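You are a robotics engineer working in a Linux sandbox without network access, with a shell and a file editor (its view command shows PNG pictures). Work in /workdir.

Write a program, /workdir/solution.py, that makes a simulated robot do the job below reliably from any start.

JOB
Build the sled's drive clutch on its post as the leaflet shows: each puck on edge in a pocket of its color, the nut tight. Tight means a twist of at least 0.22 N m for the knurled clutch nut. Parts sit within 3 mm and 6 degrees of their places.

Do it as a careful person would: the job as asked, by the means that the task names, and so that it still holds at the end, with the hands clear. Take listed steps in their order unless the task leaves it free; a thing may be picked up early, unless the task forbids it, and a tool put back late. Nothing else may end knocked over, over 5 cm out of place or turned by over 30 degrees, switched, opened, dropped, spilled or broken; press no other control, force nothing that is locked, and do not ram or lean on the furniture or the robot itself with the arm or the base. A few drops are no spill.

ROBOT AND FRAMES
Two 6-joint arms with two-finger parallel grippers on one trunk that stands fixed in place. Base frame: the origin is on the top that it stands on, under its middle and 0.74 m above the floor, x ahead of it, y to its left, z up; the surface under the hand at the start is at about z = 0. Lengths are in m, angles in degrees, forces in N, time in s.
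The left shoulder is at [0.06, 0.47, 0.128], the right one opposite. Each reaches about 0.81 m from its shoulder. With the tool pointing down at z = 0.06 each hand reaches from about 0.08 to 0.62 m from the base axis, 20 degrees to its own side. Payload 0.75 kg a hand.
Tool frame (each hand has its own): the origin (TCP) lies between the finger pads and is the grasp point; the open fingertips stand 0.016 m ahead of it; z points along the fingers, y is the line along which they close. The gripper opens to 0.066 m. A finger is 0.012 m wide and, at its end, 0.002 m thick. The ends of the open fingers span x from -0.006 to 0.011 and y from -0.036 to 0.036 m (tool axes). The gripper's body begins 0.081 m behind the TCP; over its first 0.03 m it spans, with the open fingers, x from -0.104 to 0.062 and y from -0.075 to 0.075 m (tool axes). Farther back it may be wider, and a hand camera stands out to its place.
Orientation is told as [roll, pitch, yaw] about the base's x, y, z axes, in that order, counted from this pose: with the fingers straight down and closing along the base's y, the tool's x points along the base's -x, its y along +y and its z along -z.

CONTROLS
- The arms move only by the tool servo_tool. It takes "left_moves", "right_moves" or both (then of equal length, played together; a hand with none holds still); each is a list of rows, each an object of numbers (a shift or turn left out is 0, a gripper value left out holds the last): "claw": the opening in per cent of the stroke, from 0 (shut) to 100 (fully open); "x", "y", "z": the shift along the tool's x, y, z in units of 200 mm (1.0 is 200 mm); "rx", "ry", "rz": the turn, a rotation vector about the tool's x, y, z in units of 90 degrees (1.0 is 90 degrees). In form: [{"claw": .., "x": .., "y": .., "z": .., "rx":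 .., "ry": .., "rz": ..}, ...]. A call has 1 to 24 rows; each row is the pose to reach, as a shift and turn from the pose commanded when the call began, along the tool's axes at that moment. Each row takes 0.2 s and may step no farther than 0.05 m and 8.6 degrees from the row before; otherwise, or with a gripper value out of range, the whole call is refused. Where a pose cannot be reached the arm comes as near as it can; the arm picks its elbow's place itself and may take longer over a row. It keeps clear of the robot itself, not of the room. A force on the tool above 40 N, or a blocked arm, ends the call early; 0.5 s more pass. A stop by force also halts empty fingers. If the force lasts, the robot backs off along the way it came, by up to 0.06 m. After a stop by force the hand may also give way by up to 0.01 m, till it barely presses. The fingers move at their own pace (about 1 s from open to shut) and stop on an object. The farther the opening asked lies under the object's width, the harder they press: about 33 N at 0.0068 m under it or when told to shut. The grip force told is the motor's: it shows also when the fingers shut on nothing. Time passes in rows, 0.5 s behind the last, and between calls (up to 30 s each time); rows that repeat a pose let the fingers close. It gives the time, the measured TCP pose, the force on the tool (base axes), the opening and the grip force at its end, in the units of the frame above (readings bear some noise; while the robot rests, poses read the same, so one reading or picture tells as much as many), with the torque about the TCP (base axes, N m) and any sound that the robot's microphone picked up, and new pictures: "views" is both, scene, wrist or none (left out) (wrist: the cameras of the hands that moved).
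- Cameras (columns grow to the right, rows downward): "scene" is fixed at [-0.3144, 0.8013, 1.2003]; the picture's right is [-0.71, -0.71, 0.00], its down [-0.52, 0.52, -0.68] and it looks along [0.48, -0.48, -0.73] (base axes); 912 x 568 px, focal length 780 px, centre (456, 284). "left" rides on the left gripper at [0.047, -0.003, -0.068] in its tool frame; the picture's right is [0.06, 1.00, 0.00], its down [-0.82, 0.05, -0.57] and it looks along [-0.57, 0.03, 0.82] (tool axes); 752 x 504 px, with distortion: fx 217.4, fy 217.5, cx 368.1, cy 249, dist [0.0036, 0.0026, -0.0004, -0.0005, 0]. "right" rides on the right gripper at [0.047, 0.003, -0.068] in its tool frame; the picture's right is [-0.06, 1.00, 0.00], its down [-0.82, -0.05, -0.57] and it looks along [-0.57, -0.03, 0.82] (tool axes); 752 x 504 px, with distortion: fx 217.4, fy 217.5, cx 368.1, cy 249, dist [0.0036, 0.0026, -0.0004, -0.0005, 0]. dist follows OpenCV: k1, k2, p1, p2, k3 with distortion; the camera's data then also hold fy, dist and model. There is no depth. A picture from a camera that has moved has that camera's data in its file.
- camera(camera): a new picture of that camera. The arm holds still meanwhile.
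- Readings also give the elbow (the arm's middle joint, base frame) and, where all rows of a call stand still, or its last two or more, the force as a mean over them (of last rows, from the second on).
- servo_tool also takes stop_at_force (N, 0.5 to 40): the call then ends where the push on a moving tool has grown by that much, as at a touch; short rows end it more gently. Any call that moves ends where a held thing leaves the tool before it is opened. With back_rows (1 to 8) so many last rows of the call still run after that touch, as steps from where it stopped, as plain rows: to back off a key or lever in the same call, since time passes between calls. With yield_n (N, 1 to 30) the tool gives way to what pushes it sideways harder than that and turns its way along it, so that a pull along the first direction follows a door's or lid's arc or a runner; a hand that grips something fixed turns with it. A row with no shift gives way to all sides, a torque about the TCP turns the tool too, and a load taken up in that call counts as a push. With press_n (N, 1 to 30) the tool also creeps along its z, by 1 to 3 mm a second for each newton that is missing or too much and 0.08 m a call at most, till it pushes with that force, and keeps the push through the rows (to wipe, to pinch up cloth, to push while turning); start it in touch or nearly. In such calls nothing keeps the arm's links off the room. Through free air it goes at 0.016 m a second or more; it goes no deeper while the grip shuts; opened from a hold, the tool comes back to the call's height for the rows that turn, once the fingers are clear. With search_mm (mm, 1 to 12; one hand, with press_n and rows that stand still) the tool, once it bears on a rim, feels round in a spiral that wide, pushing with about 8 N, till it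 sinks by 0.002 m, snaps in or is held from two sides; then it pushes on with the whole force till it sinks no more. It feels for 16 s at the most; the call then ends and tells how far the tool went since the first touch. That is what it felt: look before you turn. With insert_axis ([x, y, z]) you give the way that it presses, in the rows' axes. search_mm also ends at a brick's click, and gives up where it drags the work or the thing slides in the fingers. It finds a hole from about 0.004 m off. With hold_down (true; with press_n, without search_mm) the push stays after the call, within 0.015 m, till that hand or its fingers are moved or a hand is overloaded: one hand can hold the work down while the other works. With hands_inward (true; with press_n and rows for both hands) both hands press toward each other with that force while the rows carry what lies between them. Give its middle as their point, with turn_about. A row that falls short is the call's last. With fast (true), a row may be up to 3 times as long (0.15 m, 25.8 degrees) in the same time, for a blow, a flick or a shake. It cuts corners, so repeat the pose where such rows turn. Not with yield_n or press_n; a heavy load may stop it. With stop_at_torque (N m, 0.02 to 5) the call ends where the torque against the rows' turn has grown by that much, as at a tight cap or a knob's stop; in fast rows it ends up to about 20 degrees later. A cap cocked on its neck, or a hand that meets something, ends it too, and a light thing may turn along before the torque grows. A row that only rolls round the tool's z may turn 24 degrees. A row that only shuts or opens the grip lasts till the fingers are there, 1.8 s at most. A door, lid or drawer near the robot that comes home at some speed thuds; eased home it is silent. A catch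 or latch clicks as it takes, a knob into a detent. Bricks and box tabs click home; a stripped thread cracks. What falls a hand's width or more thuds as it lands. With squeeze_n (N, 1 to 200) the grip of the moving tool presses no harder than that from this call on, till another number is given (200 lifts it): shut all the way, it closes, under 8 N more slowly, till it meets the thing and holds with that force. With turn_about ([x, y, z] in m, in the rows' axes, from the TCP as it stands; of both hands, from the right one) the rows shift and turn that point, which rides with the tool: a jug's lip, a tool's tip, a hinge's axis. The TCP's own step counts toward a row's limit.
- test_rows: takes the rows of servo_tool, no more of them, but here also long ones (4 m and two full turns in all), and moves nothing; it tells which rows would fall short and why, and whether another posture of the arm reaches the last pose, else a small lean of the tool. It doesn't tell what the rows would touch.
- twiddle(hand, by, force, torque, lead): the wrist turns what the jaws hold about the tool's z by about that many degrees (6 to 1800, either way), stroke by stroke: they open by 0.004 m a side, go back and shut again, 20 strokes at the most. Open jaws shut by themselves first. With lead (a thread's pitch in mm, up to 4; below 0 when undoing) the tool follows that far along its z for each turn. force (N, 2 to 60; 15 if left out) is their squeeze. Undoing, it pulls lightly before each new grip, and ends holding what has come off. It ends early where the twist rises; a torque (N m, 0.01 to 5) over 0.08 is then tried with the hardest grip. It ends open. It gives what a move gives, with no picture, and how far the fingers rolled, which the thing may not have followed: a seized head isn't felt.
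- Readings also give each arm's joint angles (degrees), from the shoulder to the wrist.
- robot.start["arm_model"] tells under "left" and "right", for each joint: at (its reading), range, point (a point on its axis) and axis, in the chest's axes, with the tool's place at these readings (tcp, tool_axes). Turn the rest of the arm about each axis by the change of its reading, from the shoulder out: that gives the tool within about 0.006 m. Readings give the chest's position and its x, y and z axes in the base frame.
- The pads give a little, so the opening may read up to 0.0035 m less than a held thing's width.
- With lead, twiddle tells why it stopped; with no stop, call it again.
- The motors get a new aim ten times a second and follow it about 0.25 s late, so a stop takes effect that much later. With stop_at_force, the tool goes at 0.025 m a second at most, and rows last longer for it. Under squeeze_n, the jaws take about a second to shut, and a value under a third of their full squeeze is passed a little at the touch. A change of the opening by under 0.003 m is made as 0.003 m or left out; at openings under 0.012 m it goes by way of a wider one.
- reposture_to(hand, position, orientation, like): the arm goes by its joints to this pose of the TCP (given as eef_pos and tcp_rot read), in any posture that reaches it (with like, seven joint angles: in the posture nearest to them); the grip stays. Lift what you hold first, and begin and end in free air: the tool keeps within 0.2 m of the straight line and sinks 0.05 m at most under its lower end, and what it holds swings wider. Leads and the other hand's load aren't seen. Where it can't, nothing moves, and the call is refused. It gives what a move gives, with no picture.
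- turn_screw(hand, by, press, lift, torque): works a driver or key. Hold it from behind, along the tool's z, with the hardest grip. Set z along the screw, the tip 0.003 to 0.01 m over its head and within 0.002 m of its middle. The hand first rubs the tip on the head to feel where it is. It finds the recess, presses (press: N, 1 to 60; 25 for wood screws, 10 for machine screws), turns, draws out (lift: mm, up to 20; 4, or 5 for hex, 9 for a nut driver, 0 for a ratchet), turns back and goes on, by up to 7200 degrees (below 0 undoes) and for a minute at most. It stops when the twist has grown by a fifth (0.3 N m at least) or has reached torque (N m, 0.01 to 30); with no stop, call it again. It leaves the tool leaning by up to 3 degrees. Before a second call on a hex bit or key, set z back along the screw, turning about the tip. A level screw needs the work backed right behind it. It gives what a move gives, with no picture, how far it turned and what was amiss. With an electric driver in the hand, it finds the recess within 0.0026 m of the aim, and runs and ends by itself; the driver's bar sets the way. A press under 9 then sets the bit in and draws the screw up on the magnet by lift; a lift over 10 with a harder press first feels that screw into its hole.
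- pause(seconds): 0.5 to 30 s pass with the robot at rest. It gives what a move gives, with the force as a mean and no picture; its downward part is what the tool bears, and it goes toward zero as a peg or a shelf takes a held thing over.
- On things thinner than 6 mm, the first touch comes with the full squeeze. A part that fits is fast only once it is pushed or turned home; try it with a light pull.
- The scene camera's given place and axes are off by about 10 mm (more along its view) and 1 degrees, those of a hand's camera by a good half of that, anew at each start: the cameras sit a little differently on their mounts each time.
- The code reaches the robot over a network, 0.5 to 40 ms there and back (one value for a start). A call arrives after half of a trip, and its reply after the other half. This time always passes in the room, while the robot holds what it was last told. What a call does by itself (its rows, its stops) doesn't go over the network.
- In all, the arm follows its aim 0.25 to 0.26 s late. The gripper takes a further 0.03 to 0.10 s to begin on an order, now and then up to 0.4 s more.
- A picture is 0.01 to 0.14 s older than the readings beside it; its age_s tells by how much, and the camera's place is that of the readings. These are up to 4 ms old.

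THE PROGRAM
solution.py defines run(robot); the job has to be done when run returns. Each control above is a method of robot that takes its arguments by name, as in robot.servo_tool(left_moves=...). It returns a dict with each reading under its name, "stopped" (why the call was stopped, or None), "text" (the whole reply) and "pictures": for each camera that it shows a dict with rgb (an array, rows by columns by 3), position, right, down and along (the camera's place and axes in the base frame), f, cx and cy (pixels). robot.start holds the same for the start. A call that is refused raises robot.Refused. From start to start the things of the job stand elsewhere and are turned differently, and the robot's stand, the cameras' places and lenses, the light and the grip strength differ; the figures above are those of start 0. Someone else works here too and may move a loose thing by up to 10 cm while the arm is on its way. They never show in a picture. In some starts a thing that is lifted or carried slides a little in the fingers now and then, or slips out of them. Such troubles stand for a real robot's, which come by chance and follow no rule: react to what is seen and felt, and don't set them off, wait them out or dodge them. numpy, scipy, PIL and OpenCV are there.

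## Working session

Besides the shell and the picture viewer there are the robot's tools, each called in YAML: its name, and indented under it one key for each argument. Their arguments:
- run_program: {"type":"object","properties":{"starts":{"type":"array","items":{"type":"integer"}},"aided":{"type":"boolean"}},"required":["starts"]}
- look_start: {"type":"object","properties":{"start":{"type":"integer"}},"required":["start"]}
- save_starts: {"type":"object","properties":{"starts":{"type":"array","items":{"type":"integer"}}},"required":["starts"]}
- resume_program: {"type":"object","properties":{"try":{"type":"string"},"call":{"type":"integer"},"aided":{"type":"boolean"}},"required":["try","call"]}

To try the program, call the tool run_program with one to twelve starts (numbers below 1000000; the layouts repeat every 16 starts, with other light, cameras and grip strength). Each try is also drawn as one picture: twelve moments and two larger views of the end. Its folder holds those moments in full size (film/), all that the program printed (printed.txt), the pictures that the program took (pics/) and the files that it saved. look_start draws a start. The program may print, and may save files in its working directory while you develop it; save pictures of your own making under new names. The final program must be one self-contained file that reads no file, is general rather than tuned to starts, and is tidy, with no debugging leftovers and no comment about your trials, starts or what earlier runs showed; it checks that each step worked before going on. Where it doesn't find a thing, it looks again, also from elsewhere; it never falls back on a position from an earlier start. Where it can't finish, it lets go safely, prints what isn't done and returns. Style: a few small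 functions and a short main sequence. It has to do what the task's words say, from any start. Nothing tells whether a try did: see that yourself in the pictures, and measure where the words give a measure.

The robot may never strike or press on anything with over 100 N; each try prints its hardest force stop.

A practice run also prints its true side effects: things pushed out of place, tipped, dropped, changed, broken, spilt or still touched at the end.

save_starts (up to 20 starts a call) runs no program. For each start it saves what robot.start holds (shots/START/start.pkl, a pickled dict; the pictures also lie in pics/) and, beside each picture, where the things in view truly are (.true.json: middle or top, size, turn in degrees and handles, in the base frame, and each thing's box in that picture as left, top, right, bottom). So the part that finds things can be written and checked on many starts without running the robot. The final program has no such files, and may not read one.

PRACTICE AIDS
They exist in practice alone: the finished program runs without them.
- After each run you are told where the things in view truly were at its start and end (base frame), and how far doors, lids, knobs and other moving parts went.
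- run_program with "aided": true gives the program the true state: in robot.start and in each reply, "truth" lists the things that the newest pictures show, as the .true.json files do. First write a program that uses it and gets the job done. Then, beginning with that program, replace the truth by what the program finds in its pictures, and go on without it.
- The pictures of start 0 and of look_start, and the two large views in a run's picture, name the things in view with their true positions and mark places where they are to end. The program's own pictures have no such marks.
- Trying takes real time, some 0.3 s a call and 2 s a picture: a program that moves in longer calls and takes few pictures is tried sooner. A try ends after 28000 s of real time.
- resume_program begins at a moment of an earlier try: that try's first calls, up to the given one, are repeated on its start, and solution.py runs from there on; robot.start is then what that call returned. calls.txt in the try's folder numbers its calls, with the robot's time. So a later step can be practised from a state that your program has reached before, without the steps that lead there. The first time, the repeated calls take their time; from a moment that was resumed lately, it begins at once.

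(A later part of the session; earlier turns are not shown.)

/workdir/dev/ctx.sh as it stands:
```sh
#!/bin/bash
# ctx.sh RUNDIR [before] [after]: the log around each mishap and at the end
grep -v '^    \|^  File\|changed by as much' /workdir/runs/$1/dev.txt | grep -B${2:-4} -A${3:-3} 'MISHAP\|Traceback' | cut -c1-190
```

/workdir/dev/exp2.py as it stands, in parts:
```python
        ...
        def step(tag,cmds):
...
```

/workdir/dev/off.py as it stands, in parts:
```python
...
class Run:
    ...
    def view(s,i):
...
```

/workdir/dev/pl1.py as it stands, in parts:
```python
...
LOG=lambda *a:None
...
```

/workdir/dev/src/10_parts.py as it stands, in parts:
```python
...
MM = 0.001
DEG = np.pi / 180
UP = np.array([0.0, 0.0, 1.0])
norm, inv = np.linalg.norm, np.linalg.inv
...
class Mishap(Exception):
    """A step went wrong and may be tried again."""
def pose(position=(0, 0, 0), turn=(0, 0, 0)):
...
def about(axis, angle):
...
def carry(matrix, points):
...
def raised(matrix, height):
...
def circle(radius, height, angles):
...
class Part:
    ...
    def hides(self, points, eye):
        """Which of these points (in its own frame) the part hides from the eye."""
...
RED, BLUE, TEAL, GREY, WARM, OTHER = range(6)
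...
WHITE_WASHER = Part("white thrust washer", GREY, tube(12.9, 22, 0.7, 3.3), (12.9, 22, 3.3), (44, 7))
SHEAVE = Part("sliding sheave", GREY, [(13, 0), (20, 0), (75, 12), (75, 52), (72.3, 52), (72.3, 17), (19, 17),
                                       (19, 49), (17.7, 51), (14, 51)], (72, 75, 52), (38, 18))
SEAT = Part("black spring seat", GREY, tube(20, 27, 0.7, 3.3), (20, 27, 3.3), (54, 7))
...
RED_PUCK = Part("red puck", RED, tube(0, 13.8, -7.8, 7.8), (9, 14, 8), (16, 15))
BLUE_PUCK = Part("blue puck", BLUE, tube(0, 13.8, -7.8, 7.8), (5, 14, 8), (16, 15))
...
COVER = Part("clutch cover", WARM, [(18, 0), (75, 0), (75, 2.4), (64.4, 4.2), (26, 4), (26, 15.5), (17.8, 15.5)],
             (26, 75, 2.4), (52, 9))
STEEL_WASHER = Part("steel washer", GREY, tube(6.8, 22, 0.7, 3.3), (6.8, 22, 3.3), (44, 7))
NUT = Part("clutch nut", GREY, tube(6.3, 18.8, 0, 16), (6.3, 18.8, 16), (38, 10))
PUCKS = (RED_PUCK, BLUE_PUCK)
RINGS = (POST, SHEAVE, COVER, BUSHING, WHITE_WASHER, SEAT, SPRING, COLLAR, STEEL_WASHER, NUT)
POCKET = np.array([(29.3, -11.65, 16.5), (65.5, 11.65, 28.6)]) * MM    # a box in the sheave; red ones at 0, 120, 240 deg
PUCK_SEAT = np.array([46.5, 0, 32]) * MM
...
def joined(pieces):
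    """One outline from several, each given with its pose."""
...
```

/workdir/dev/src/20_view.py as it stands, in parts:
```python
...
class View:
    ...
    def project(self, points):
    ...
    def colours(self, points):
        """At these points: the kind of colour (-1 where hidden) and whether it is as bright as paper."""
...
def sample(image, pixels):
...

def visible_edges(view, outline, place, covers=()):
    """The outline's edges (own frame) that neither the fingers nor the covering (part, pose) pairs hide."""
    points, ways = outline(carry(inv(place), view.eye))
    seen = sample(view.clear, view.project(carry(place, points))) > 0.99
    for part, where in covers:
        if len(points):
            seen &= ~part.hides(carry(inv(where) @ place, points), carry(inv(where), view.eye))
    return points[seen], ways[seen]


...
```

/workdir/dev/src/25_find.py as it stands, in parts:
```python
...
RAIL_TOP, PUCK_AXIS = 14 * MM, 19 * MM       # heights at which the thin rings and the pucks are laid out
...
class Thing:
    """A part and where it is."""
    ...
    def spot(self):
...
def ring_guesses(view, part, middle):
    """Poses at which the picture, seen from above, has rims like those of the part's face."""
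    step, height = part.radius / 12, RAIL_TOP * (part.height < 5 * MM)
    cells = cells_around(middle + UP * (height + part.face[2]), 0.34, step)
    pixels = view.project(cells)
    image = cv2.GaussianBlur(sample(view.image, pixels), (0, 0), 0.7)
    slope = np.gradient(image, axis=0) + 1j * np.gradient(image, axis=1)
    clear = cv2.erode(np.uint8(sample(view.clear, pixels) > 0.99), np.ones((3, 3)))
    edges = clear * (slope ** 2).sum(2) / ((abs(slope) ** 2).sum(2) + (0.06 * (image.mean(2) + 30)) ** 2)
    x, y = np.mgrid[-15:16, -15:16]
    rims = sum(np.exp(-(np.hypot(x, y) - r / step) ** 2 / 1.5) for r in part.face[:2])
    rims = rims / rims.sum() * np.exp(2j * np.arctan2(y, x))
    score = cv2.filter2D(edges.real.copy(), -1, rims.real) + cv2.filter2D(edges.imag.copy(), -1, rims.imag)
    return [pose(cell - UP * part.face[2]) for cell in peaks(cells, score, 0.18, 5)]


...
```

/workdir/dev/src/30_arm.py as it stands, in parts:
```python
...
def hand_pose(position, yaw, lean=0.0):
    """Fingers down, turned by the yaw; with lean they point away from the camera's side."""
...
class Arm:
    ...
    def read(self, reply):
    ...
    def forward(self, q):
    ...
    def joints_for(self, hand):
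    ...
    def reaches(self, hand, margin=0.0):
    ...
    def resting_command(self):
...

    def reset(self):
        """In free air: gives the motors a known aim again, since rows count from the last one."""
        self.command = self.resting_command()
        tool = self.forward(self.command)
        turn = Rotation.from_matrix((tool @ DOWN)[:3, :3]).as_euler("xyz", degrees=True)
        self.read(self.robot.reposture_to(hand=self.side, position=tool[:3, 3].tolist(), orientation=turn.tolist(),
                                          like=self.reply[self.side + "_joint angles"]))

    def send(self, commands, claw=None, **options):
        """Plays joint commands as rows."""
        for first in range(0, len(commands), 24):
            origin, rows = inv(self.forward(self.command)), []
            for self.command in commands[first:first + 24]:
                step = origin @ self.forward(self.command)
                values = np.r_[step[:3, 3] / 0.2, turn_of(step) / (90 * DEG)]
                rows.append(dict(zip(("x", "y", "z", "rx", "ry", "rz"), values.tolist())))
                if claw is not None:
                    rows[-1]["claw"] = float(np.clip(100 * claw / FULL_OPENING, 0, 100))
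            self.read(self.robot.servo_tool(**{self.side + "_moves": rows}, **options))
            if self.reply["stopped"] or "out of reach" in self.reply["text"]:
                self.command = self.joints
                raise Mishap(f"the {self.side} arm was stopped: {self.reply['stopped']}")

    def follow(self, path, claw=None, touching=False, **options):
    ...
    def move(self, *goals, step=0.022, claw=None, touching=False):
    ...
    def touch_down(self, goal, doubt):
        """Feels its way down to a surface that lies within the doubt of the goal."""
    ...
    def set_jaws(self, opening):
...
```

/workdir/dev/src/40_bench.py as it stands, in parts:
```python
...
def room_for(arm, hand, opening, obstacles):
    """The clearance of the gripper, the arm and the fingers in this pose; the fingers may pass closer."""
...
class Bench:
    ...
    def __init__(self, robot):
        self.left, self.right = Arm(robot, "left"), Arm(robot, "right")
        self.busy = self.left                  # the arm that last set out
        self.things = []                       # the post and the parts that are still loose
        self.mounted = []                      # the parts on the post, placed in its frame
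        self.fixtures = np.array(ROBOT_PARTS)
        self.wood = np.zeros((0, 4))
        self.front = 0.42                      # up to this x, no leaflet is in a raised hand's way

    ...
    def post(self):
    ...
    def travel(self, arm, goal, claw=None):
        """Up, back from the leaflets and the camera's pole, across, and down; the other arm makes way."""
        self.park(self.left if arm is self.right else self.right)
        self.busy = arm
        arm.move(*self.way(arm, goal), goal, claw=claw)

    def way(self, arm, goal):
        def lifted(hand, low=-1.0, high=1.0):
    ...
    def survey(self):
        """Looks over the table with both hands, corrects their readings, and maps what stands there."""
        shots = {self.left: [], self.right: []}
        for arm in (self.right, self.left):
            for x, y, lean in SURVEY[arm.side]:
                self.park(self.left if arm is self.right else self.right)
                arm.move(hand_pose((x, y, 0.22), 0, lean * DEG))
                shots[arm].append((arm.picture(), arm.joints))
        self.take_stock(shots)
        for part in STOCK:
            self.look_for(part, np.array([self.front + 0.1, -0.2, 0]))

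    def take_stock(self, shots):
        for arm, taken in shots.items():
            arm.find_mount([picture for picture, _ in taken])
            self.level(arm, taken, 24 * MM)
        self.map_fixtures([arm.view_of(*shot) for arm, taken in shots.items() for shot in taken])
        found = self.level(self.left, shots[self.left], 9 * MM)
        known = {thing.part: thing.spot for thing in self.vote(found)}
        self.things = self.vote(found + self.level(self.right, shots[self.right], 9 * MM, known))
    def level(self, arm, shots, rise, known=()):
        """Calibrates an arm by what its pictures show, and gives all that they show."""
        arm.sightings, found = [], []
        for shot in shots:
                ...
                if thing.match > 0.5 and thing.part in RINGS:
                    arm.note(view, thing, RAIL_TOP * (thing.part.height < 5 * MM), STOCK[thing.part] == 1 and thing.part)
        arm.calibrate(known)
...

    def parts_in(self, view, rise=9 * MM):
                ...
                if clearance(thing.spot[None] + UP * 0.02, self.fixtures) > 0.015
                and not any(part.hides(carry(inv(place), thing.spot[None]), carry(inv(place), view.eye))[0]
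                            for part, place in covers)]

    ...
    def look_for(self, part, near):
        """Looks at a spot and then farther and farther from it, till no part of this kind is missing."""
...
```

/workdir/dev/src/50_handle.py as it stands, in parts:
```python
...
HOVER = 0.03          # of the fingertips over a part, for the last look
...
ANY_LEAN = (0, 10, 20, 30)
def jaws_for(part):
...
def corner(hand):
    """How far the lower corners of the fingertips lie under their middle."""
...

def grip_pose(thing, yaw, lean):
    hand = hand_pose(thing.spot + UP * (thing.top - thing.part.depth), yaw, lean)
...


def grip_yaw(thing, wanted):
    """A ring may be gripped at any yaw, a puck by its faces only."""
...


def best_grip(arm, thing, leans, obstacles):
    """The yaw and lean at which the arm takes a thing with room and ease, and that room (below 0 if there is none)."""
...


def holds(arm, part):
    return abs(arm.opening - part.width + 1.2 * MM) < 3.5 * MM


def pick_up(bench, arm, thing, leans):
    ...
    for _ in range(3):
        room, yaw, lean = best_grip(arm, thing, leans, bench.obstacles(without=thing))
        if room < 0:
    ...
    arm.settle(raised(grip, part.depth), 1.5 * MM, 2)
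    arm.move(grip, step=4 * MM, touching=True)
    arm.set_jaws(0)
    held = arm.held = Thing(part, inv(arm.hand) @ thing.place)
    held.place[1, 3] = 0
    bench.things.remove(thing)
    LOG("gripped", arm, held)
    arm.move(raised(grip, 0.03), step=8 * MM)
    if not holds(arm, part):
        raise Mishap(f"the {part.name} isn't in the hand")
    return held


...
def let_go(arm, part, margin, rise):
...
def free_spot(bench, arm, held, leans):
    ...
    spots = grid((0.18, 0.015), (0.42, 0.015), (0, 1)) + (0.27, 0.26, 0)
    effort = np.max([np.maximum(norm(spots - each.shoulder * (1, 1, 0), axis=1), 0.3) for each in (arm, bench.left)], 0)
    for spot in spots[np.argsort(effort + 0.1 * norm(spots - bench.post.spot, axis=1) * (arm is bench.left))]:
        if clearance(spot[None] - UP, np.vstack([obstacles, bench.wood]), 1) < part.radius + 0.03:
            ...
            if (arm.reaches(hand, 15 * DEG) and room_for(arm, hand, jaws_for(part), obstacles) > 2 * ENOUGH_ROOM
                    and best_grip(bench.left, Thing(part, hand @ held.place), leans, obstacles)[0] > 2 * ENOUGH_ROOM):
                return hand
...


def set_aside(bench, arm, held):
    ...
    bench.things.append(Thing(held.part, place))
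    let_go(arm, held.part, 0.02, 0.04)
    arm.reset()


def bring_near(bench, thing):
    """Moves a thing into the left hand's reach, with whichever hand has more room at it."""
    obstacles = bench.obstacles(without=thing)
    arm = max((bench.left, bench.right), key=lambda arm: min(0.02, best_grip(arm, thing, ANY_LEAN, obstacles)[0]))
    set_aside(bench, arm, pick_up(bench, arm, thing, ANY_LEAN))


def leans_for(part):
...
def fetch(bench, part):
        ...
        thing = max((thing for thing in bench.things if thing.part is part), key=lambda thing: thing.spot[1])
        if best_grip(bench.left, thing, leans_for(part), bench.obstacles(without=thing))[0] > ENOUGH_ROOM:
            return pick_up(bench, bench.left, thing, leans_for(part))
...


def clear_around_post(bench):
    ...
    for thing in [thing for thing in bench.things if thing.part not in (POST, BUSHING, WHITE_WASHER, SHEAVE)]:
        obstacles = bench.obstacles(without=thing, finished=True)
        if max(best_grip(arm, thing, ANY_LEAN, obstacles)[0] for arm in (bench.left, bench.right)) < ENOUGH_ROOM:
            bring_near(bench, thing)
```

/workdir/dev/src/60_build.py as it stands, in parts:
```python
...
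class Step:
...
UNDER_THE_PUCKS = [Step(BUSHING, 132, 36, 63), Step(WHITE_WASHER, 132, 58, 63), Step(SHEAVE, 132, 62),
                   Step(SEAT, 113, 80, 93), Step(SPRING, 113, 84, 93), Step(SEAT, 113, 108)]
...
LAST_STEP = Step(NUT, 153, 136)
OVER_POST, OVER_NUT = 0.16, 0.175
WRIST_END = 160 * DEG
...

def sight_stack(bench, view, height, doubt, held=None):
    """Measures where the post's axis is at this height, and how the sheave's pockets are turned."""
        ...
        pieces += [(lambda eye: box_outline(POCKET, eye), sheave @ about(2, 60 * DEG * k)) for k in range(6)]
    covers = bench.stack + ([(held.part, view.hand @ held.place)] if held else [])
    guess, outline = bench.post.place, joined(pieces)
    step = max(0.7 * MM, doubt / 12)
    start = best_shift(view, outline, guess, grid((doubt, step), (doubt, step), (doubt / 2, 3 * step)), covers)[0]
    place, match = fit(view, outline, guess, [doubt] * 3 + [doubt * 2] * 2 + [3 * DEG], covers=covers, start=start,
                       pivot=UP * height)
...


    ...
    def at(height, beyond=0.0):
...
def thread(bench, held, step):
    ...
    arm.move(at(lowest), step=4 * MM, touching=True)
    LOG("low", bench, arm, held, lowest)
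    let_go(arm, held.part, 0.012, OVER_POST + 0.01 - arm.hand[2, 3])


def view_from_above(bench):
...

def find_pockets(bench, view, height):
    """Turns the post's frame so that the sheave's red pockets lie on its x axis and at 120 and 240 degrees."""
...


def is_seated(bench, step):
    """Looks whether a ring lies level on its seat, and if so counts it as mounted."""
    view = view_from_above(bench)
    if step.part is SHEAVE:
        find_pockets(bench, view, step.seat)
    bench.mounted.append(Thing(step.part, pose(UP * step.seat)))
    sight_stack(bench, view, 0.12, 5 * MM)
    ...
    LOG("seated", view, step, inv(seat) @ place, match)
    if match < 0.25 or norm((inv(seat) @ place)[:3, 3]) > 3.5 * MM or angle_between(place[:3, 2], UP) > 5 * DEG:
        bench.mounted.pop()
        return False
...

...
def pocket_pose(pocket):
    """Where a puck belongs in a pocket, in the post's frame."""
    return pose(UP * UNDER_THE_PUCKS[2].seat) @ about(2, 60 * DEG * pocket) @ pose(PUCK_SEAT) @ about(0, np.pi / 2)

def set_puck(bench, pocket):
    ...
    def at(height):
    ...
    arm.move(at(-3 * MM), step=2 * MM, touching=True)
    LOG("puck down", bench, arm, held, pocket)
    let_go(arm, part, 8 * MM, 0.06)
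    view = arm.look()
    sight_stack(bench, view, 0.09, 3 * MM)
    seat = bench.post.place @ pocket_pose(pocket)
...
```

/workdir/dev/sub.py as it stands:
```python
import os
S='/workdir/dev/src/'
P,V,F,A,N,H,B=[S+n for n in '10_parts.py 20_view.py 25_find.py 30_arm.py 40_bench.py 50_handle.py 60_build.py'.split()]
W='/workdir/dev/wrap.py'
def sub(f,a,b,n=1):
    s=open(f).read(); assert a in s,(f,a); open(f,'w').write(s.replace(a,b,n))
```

View /workdir/v/a.png

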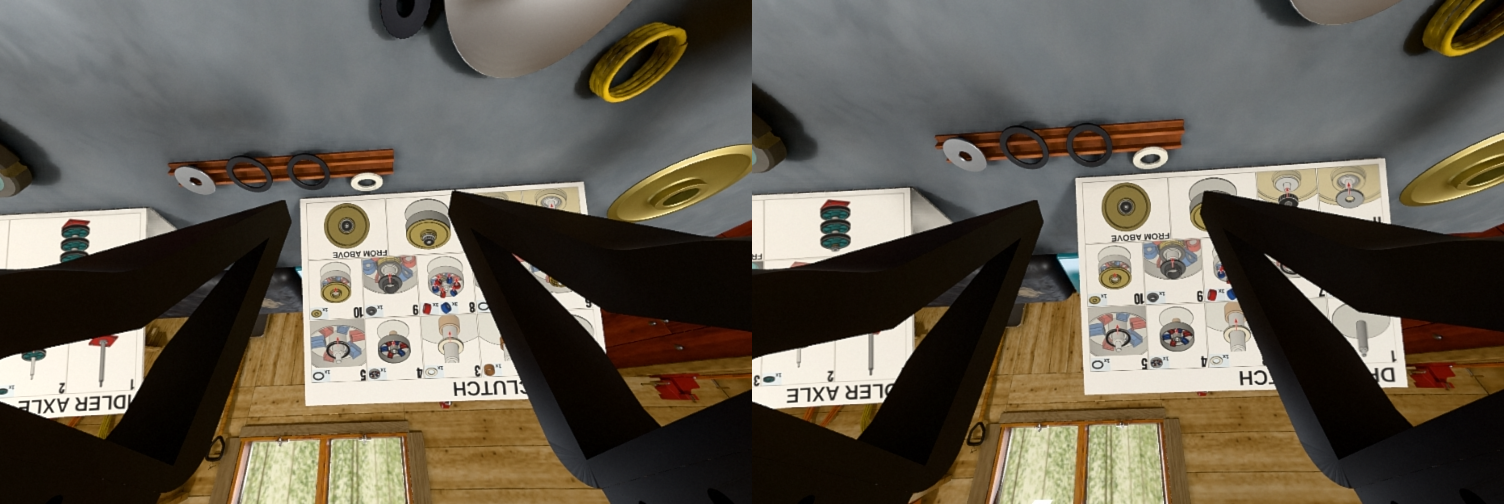

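```bash
cd /workdir
cd dev && python3 - <<'EOF'
from sub import *
# --- arm: re-sync after stops
sub(A,'''            if self.reply["stopped"] or "out of reach" in self.reply["text"]:
                self.command = self.joints
                raise Mishap(f"the {self.side} arm was stopped: {self.reply['stopped']}")
''','''            if self.reply["stopped"]:
                self.command, self.adrift = self.joints, True
                raise Mishap(f"the {self.side} arm was {self.reply['stopped'].split(';')[0]}")
            if "out of reach" in self.reply["text"]:
                self.reset()
                raise Mishap(f"the {self.side} arm fell short")
''')
sub(A,'''        self.command = self.resting_command()
        tool = self.forward(self.command)''','''        self.command, self.adrift = self.resting_command(), False
        tool = self.forward(self.command)''')
sub(A,'''    def reset(self):
        """In free air: gives''','''    def reset(self):
        """Gives''')
sub(N,'''        self.busy = arm
''','''        self.busy = arm
        if arm.adrift:
            arm.reset()
''')
sub(H,'''    let_go(arm, held.part, 0.02, 0.04)
    arm.reset()
''','''    let_go(arm, held.part, 0.02, 0.04)
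''')
# --- rail
sub(N,'''        self.front = 0.42  ''','''        self.rail = np.pi / 2                  # the direction of the rail under the thin rings
        self.front = 0.42  ''')
sub(N,'''            self.look_for(part, np.array([self.front + 0.1, -0.2, 0]))
''','''            self.look_for(part, np.array([self.front + 0.1, -0.2, 0]))
        self.find_rail()

    def find_rail(self):
        rings = np.array([thing.spot[:2] for thing in self.things if thing.part in THIN_RINGS])
        cells = self.wood[norm(self.wood[:, None, :2] - rings, axis=2).min(1) < 0.04, :2]
        points = np.vstack([rings, cells])
        self.rail = np.arctan2(*np.linalg.svd(points - points.mean(0))[2][0, ::-1])
''')
sub(P,'PUCKS = (RED_PUCK, BLUE_PUCK)\n','PUCKS = (RED_PUCK, BLUE_PUCK)\nTHIN_RINGS = (WHITE_WASHER, SEAT, STEEL_WASHER)\n')
sub(N,'RAIL_TOP * (thing.part.height < 5 * MM)','RAIL_TOP * (thing.part in THIN_RINGS)')
sub(F,'RAIL_TOP * (part.height < 5 * MM)','RAIL_TOP * (part in THIN_RINGS)')
s=open(H).read()
a=s.index('def grip_pose');b=s.index('def grip_yaw')
s=s[:a]+'''def on_rail(thing):
    return thing.part in THIN_RINGS and thing.place[2, 3] > RAIL_TOP / 2


def grip_pose(thing, yaw, lean):
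    hand = hand_pose(thing.spot + UP * (thing.top - thing.part.depth), yaw, lean)
    if thing.part in THIN_RINGS:
        return raised(hand, corner(hand) / 2 if on_rail(thing) else corner(hand) + thing.place[2, 3] - hand[2, 3])
    return hand


'''+s[b:]
a=s.index('def best_grip');b=s.index('def holds')
s=s[:a]+'''def best_grip(bench, arm, thing, leans, finished=False):
    """The room at the best grip of a thing (below 0 if there is none), and the hand's yaw and lean for it."""
    options, bearing = [(-1.0, -1.0, 0.0, 0.0)], arm.bearing(thing.spot)
    obstacles = bench.obstacles(thing, finished)
    for yaw in {grip_yaw(thing, bearing + turn * DEG) for turn in range(-150, 151, 10)}:
        if on_rail(thing) and thing.part.radius * abs(np.cos(yaw - bench.rail)) < 18 * MM:
            continue        # the fingertips would meet the rail's ridges
        for lean in np.array(leans) * DEG:
            hand = grip_pose(thing, yaw, lean)
            if arm.reaches(hand, 8 * DEG) and arm.reaches(raised(hand, thing.part.depth + HOVER)):
                room = room_for(arm, hand, jaws_for(thing.part), obstacles)
                strain = 12 * abs(lean) + 2 * abs(yaw - bearing) + 30 * max(0, 40 * DEG - arm.joints_for(hand)[2])
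                options.append((min(room, 0.02) - strain * MM, room, yaw, lean))
    return max(options)[1:]


'''+s[b:]
s=s.replace('best_grip(arm, thing, leans, bench.obstacles(without=thing))','best_grip(bench, arm, thing, leans)')
s=s.replace('best_grip(bench.left, Thing(part, hand @ held.place), leans, obstacles)','best_grip(bench, bench.left, Thing(part, hand @ held.place), leans, True)')
s=s.replace('''    obstacles = bench.obstacles(without=thing)
    arm = max((bench.left, bench.right), key=lambda arm: min(0.02, best_grip(arm, thing, ANY_LEAN, obstacles)[0]))''','''    arm = max((bench.left, bench.right), key=lambda arm: min(0.012, best_grip(bench, arm, thing, ANY_LEAN)[0]))''')
s=s.replace('best_grip(bench.left, thing, leans_for(part), bench.obstacles(without=thing))','best_grip(bench, bench.left, thing, leans_for(part))')
s=s.replace('''        obstacles = bench.obstacles(without=thing, finished=True)
        if max(best_grip(arm, thing, ANY_LEAN, obstacles)[0] for''','''        if max(best_grip(bench, arm, thing, ANY_LEAN, True)[0] for''')
s=s.replace('''    arm.move(grip, step=4 * MM, touching=True)
    arm.set_jaws(0)
    held = arm.held = Thing(part, inv(arm.hand) @ thing.place)
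    held.place[1, 3] = 0
    bench.things.remove(thing)
    LOG("gripped", arm, held)
    arm.move(raised(grip, 0.03), step=8 * MM)
    if not holds(arm, part):
        raise Mishap(f"the {part.name} isn't in the hand")
    return held
''','''    if part in THIN_RINGS and not on_rail(thing):
        arm.touch_down(grip, 5 * MM)
    else:
        arm.move(grip, step=4 * MM, touching=True)
    arm.set_jaws(0)
    held = Thing(part, inv(arm.hand) @ thing.place)
    held.place[1, 3] = 0
    LOG("gripped", arm, held)
    if not holds(arm, part):
        let_go(arm, part, 0.02, HOVER)
        raise Mishap(f"the {part.name} isn't between the fingers")
    arm.held = held
    bench.things.remove(thing)
    arm.move(raised(grip, HOVER), step=8 * MM)
    return held
''')
s=s.replace('''    effort = np.max([np.maximum(norm(spots - each.shoulder * (1, 1, 0), axis=1), 0.3) for each in (arm, bench.left)], 0)
''','''    effort = np.max([abs(norm(spots - each.shoulder * (1, 1, 0), axis=1) - 0.37) for each in (arm, bench.left)], 0)
''')
open(H,'w').write(s)
# --- pockets, descents
s=open(B).read()
a=s.index('def find_pockets');b=s.index('def is_seated')
s=s[:a]+s[b:]
s=s.replace('''def sight_stack(''','''def find_pockets(bench, view, covers):
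    """Turns the post's frame so that the sheave's red pockets lie on its x axis and at 120 and 240 degrees."""
    degrees = np.arange(360)
    ring = carry(bench.post.place, circle(0.0635, SHEAVE_SEAT + POCKET[1, 2], degrees * DEG))
    kind = view.colours(ring)[0]
    seen = (kind >= 0) & ~hidden(view, ring, covers)
    pattern = 1.0 * ((degrees + 11) % 120 < 23) - ((degrees + 71) % 120 < 23)
    turns = np.arange(-60, 60)
    misfit = [np.sum(abs(np.roll(pattern, turn) - (kind == RED) + (kind == BLUE))[seen]) for turn in turns]
    bench.post.place = bench.post.place @ about(2, np.median(turns[misfit < np.min(misfit) + 3]) * DEG)


def sight_stack(''')
s=s.replace('''    covers = bench.stack + ([(held.part, view.hand @ held.place)] if held else [])
    guess, outline = bench.post.place, joined(pieces)
''','''    covers = bench.stack + ([(held.part, view.hand @ held.place)] if held else [])
    if SHEAVE in parts and COVER not in parts and doubt > 2 * MM:
        find_pockets(bench, view, covers)
    guess, outline = bench.post.place, joined(pieces)
''')
s=s.replace('''    if step.part is SHEAVE:
        find_pockets(bench, view, step.seat)
''','').replace('> 5 * DEG:\n        bench.mounted.pop()','> 9 * DEG:\n        bench.mounted.pop()')
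s=s.replace('OVER_POST, OVER_NUT =','SHEAVE_SEAT = UNDER_THE_PUCKS[2].seat\nOVER_POST, OVER_NUT =').replace('pose(UP * UNDER_THE_PUCKS[2].seat)','pose(UP * SHEAVE_SEAT)')
s=s.replace('''    LOG("low", bench, arm, held, lowest)
''','''    LOG("low", bench, arm, held, lowest)
    if arm.hand[2, 3] > at(max(lowest, step.seat) + 6 * MM)[2, 3]:
        raise Mishap(f"the {held.part.name} doesn't go down")
''')
s=s.replace('''    LOG("puck down", bench, arm, held, pocket)
''','''    LOG("puck down", bench, arm, held, pocket)
    if arm.hand[2, 3] > at(5 * MM)[2, 3]:
        raise Mishap(f"the {part.name} doesn't go into its pocket")
''')
open(B,'w').write(s)
sub(V,'''def visible_edges(view, outline, place, covers=()):
    """The outline's edges (own frame) that neither the fingers nor the covering (part, pose) pairs hide."""
    points, ways = outline(carry(inv(place), view.eye))
    seen = sample(view.clear, view.project(carry(place, points))) > 0.99
    for part, where in covers:
        if len(points):
            seen &= ~part.hides(carry(inv(where) @ place, points), carry(inv(where), view.eye))
    return points[seen], ways[seen]
''','''def hidden(view, points, covers):
    """Which of these points the covering (part, pose) pairs hide."""
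    return np.any([part.hides(carry(inv(place), points), carry(inv(place), view.eye)) for part, place in covers], 0)


def visible_edges(view, outline, place, covers=()):
    """The outline's edges (own frame) that neither the fingers nor the covers hide."""
    points, ways = outline(carry(inv(place), view.eye))
    seen = (sample(view.clear, view.project(carry(place, points))) > 0.99) & ~hidden(view, carry(place, points), covers)
    return points[seen], ways[seen]
''')
sub(N,'''                and not any(part.hides(carry(inv(place), thing.spot[None]), carry(inv(place), view.eye))[0]
                            for part, place in covers)]''','''                and not np.any(hidden(view, thing.spot[None], covers))]''')
EOF
cat pl1.py; ls /tmp/bench*.pkl | wc -l
```

```text
from off import *
from det4 import lay
import time
LOG=lambda *a:None
P={p.name:p for p in STOCK}
def bench_true(s):
    b=Bench.__new__(Bench);b.left,b.right=fake_arm('left'),fake_arm('right');b.mounted=[]
    d=pickle.load(open(f'/tmp/bench{s}.pkl','rb'));b.fixtures=d['fixtures'];b.wood=d['wood'];b.front=d['front']
    b.things=[Thing(P[n],pl,m) for n,pl,m in d['things']];b.left.error,b.right.error=d['err']
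    if s==12: b.things.append(Thing(COLLAR,pose((.678,-.33,0))))
    return b
if __name__=='__main__':
  for s in (0,1,3,4,6,7,8,9,11,12,13,14)[int(sys.argv[1])::2]:
    b=bench_true(s);t0=time.time();o=[]
    for t in sorted(b.things,key=lambda t:(list(STOCK).index(t.part),-t.spot[1])):
        if t.part is POST: continue
        ob=b.obstacles(without=t,finished=t.part not in (BUSHING,WHITE_WASHER,SHEAVE));g=best_grip(b.left,t,leans_for(t.part),ob)
        txt='%s:L%d,%d,%d'%(t.part.name.split()[0][:2]+t.part.name.split()[-1][:2],g[0]*1000,g[1]/DEG,g[2]/DEG)
        if g[0]<ENOUGH_ROOM:
            arm=max((b.left,b.right),key=lambda a:min(.02,best_grip(a,t,ANY_LEAN,ob)[0]));g=best_grip(arm,t,ANY_LEAN,ob)
            txt=txt.split(':')[0]+':>%s%d,%d,%d'%(arm.side[0],g[0]*1000,g[1]/DEG,g[2]/DEG)
            if g[0]<ENOUGH_ROOM: txt+='!!!'
            else:
                held=Thing(t.part,inv(grip_pose(t,g[1],g[2]))@t.place)
                try: h=free_spot(b,arm,held,(0,10,20) if t.part in PUCKS else (0,));txt+='@%d,%d'%tuple(h[:2,3]*1000)
                except Trouble: txt+='@NONE'
        o.append(txt)
    print(s,round(time.time()-t0),' '.join(o),flush=True)
12
```

```bash
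cd /workdir; ls; ls dev dev/src runs; wc -l dev/src/*.py; cat dev/build.sh; cat dev/wrap.py; cat dev/pl1.py
```

```text
__pycache__
dev
pics
runs
shots
solution.py
start0
v
dev:
base0.py
build.sh
cal1.pkl
cal1.py
cal2.pkl
cal2.py
cal3.py
ctx.sh
det1.pkl
det1.py
det1b.py
det1c.py
det2.py
det3.py
det4.pkl
det4.py
det5.py
det6.py
det7.py
det8.py
dims.py
dims2.py
ev.py
exp1.py
exp2.py
exp3.py
exp4.py
exp5.py
exp6.py
fing.py
fing2.py
fingV.pkl
grip.py
kin0.py
layouts.py
mont.py
o.pkl
off.py
pl1.py
refine.py
resume.py
src
sub.py
t1.py
t10.py
t11.py
t12.py
t2.py
t3.py
t4.py
t5.py
t6.py
t7.py
t8.py
t9.py
vis0.py
wrap.py

dev/src:
10_parts.py
20_view.py
25_find.py
30_arm.py
40_bench.py
50_handle.py
60_build.py

runs:
002_start1
003_start10
004_start10
005_start10
006_start3
007_start5
008_start2
009_start2
010_start5
011_start0
011_start1
011_start11
011_start12
011_start13
011_start14
011_start3
011_start4
011_start6
011_start7
011_start8
011_start9
012_start2
012_start5
013_start2
014_start2
015_start2
016_start2
017_start2
018_start0
018_start1
018_start3
018_start4
018_start6
018_start7
  156 dev/src/10_parts.py
  172 dev/src/20_view.py
  128 dev/src/25_find.py
  231 dev/src/30_arm.py
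  193 dev/src/40_bench.py
  181 dev/src/50_handle.py
  273 dev/src/60_build.py
 1334 total
#!/bin/bash
# usage: build.sh [experiment.py]   (dev build with logging);  build.sh final
cd /workdir
if [ "$1" = final ]; then cat dev/src/*.py > solution.py; else cat dev/src/*.py $1 dev/wrap.py > solution.py; fi
python3 -m py_compile solution.py && wc -l solution.py


# ---- development only
import pickle as _pickle, traceback as _tb, time as _time, io as _io, base64 as _b64, zlib as _z
np.set_printoptions(precision=1, suppress=True, linewidth=250)
_LINES = []
def _say(*a, loud=False):
    t = ' '.join(str(x) for x in a); _LINES.append(t)
    if loud: print(t[:300])
class _Rec:
    def __init__(s, robot):
        s._r = robot; s.Refused = robot.Refused; s.start = robot.start; s.log = []; s.n = globals().get("BASE", 0); s.truth = robot.start.get('truth'); s.t = 0; s.pics = 0
    def __getattr__(s, name):
        f = getattr(s._r, name)
        def g(**kw):
            r = f(**kw); s.n += 1
            if r.get('truth'): s.truth = r['truth']
            s.t = r.get('time', s.t)
            for p in r.get('pictures', {}).values(): s.pics += 1; p['index'] = s.pics
            s.log.append((name, kw, {k: (v if k != 'pictures' else {c: {a: b for a, b in p.items() if a != 'rgb'} for c, p in v.items()}) for k, v in r.items()}))
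            extra = [l for l in r['text'].split('\n') if not l.startswith(('time', 'left_', 'right_', 'chest', 'taken')) and 'joints allow a turn' not in l]
            if extra or r['stopped']: _say('   !!', s.n, name, str(r['stopped'])[:110], [l[:260] for l in extra if not l.startswith(('stop', 'the commanded'))])
            return r
        return g
_views = []
_view_of = Arm.view_of
def _view_of2(self, picture, joints):
    v = _view_of(self, picture, joints); v.index = picture.get('index')
    _views.append(dict(index=v.index, side=self.side, joints=joints, camera=v.camera, hand=v.hand, opening=v.opening, grey=v.grey, truth=REC.truth, n=REC.n))
    return v
Arm.view_of = _view_of2
def _parts(): return {p.name: p for p in globals().values() if isinstance(p, Part)}
def _dumps(x):
    class P(_pickle.Pickler):
        def persistent_id(s, o):
            if isinstance(o, Part): return o.name
            if isinstance(o, _Rec): return 'robot'
            if isinstance(o, type) and o.__name__ in ('Thing', 'Arm', 'Bench', 'Step'): return 'class ' + o.__name__
            if isinstance(o, dict) and 'text' in o and 'stopped' in o: return 'reply'
    b = _io.BytesIO(); P(b).dump(x); return b.getvalue()
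def _loads(b):
    class U(_pickle.Unpickler):
        def persistent_load(s, k): return REC if k == 'robot' else REC.start if k == 'reply' else globals()[k[6:]] if k.startswith('class ') else _parts()[k]
    return U(_io.BytesIO(b)).load()
_CHECK = {}; _EVENTS = []
def _true(part, near):
    words = part.name.split(); T = [t for t in REC.truth or [] if all(w in t['name'] for w in words)]
    if not T: return None
    return min(T, key=lambda t: norm(np.array(t['centre']) - near))
def _tt(part, near):
    t = _true(part, near)
    return '' if t is None else 'TRUE %s z%d tilt%d' % (np.round(np.array(t['centre'][:2]) * 1000).astype(int), round((t['centre'][2] if part in PUCKS else t['foot_top_z'][0]) * 1000), t['tilt'])
def _rel(bench, part, near):
    t = _true(part, near); ref = [_true(p, bench.post.spot) for p in [m.part for m in bench.mounted if m.part in (BUSHING, WHITE_WASHER, SHEAVE, COLLAR)]]
    ref = [r['centre'][:2] for r in ref if r]
    if t is None: return ''
    post = np.round(np.array(ref[0] if ref else t['centre'][:2]) / .05 - (0, .6)) * .05 + (0, .03)
    return 'TRUE %s z%d tilt%d' % ((np.array(t['centre'][:2]) - post) * 1000, round((t['centre'][2] if part in PUCKS else t['foot_top_z'][0]) * 1000), t['tilt'])
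def _mid(bench, place, part): return (carry(place, UP * (0 if part in PUCKS else part.height / 2)) - bench.post.place[:3, 3]) * 1000
def LOG(tag, *a):
    o = None
    if tag == 'checkpoint':
        _CHECK[a[1]] = (REC.n, _dumps(a)); o = ('=====', a[1], 'call', REC.n, 't', round(REC.t))
    elif tag == 'seen':
        v, t = a; o = ('#%d' % v.index, t.part.name, t.place[:3, 3] * 1000, 'm%.2f' % t.match, _tt(t.part, t.spot)); _EVENTS.append((tag, v.index, t.part.name, t.place))
    elif tag == 'gripped':
        arm, h = a; o = (arm.side, h.place[:3, 3] * 1000, 'open %.1f' % (arm.opening * 1000), 'tipz %.1f' % (arm.hand[2, 3] * 1000), 'lean %d' % round(angle_between(arm.hand[:3, 2], -UP) / DEG), 'F%d' % arm.reply[arm.side + '_grasp_force'])
    elif tag == 'held':
        v, h, pl, m = a; new = inv(v.hand) @ pl; o = ('#%d' % v.index, 'shift', (new - h.place)[:3, 3] * 1000, 'turn', turn_of(new @ inv(h.place)) / DEG, 'm%.2f' % m, 'open %.1f' % (v.opening * 1000)); _EVENTS.append((tag, v.index, h.part.name, pl))
    elif tag == 'aside':
        arm, h, hand = a; o = (arm.side, hand[:3, 3] * 1000, 'got', arm.hand[:3, 3] * 1000, np.array(arm.reply[arm.side + '_contact_force']))
    elif tag == 'stack':
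        v, pl, m, z = a; o = ('#%d' % v.index, carry(pl, UP * z) * 1000 - (0, 0, z * 1000), 'tilt', pl[:2, 2] / DEG, 'yaw %.1f' % (np.arctan2(pl[1, 0], pl[0, 0]) / DEG), 'm%.2f' % m); _EVENTS.append((tag, v.index, 'post', pl))
    elif tag in ('sighted', 'through', 'settled', 'low'):
        b, v, h = a[:3]; pl = v.hand @ h.place; o = (_mid(b, pl, h.part)[:2], 'z%.1f' % ((pl - b.post.place)[2, 3] * 1000), 'tilt', pl[:2, 2] / DEG, _rel(b, h.part, pl[:3, 3]) if tag in ('sighted', 'through') else np.array(v.reply['left_contact_force']))
    elif tag in ('puck', 'puck down'):
        b, v, h, k = a; pl = v.hand @ h.place; P = b.post.place @ pocket_pose(k); o = ('rad,up,tan', (inv(P) @ pl)[:3, 3] * 1000, 'axis', (inv(P) @ pl)[:2, 2] / DEG, _rel(b, h.part, pl[:3, 3]) if tag == 'puck' else '')
    elif tag == 'seated':
        v, st, d, m = a; o = ('#%d' % v.index, st.part.name, d[:3, 3] * 1000, d[:2, 2] / DEG, 'm%.2f' % m, _tt(st.part, v.hand[:3, 3]))
    elif tag == 'stroke':
        arm, tw, st = a; ax = (arm.hand @ inv(TIPS)); o = (' '.join('%.2f' % t for t in tw[1:]), 'roll %d' % (arm.joints[5] / DEG), 'drift', (ax[:2, 3] - st) * 1000, 'tipz %.1f' % (arm.hand[2, 3] * 1000))
        if REC.start.get('truth'): arm.picture(); t = _true(NUT, ax[:3, 3]); o += (t and (t['yaw'], t['foot_top_z'][0], t['tilt']),)
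    elif tag == 'MISHAP': o = (REC.n, str(a[0])[:200])
    else: o = a
    _say(' ', tag, *o)
_run = run
_print = print
def run(robot):
    global REC
    REC = _Rec(robot); t0 = _time.process_time()
    try:
        if 'STATE' in globals(): resume(*_loads(_z.decompress(_b64.b64decode(STATE))))
        else: _run(REC)
    except Exception as e: _say(_tb.format_exc()); print(repr(e))
    print('cpu', round(_time.process_time() - t0), 'calls', REC.n, 'time', round(REC.t), 'checkpoint', list(_CHECK)[-1:])
    open('dev.txt', 'w').write('\n'.join(_LINES) + '\n')
    _pickle.dump(dict(log=REC.log, views=_views, check=_CHECK, events=_EVENTS, start={k: v for k, v in robot.start.items() if k != 'pictures'}), open('log.pkl', 'wb'))
from off import *
from det4 import lay
import time
LOG=lambda *a:None
P={p.name:p for p in STOCK}
def bench_true(s):
    b=Bench.__new__(Bench);b.left,b.right=fake_arm('left'),fake_arm('right');b.mounted=[]
    d=pickle.load(open(f'/tmp/bench{s}.pkl','rb'));b.fixtures=d['fixtures'];b.wood=d['wood'];b.front=d['front']
    b.things=[Thing(P[n],pl,m) for n,pl,m in d['things']];b.left.error,b.right.error=d['err']
    if s==12: b.things.append(Thing(COLLAR,pose((.678,-.33,0))))
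    return b
if __name__=='__main__':
  for s in (0,1,3,4,6,7,8,9,11,12,13,14)[int(sys.argv[1])::2]:
    b=bench_true(s);t0=time.time();o=[]
    for t in sorted(b.things,key=lambda t:(list(STOCK).index(t.part),-t.spot[1])):
        if t.part is POST: continue
        ob=b.obstacles(without=t,finished=t.part not in (BUSHING,WHITE_WASHER,SHEAVE));g=best_grip(b.left,t,leans_for(t.part),ob)
        txt='%s:L%d,%d,%d'%(t.part.name.split()[0][:2]+t.part.name.split()[-1][:2],g[0]*1000,g[1]/DEG,g[2]/DEG)
        if g[0]<ENOUGH_ROOM:
            arm=max((b.left,b.right),key=lambda a:min(.02,best_grip(a,t,ANY_LEAN,ob)[0]));g=best_grip(arm,t,ANY_LEAN,ob)
            txt=txt.split(':')[0]+':>%s%d,%d,%d'%(arm.side[0],g[0]*1000,g[1]/DEG,g[2]/DEG)
            if g[0]<ENOUGH_ROOM: txt+='!!!'
            else:
                held=Thing(t.part,inv(grip_pose(t,g[1],g[2]))@t.place)
                try: h=free_spot(b,arm,held,(0,10,20) if t.part in PUCKS else (0,));txt+='@%d,%d'%tuple(h[:2,3]*1000)
                except Trouble: txt+='@NONE'
        o.append(txt)
    print(s,round(time.time()-t0),' '.join(o),flush=True)
```

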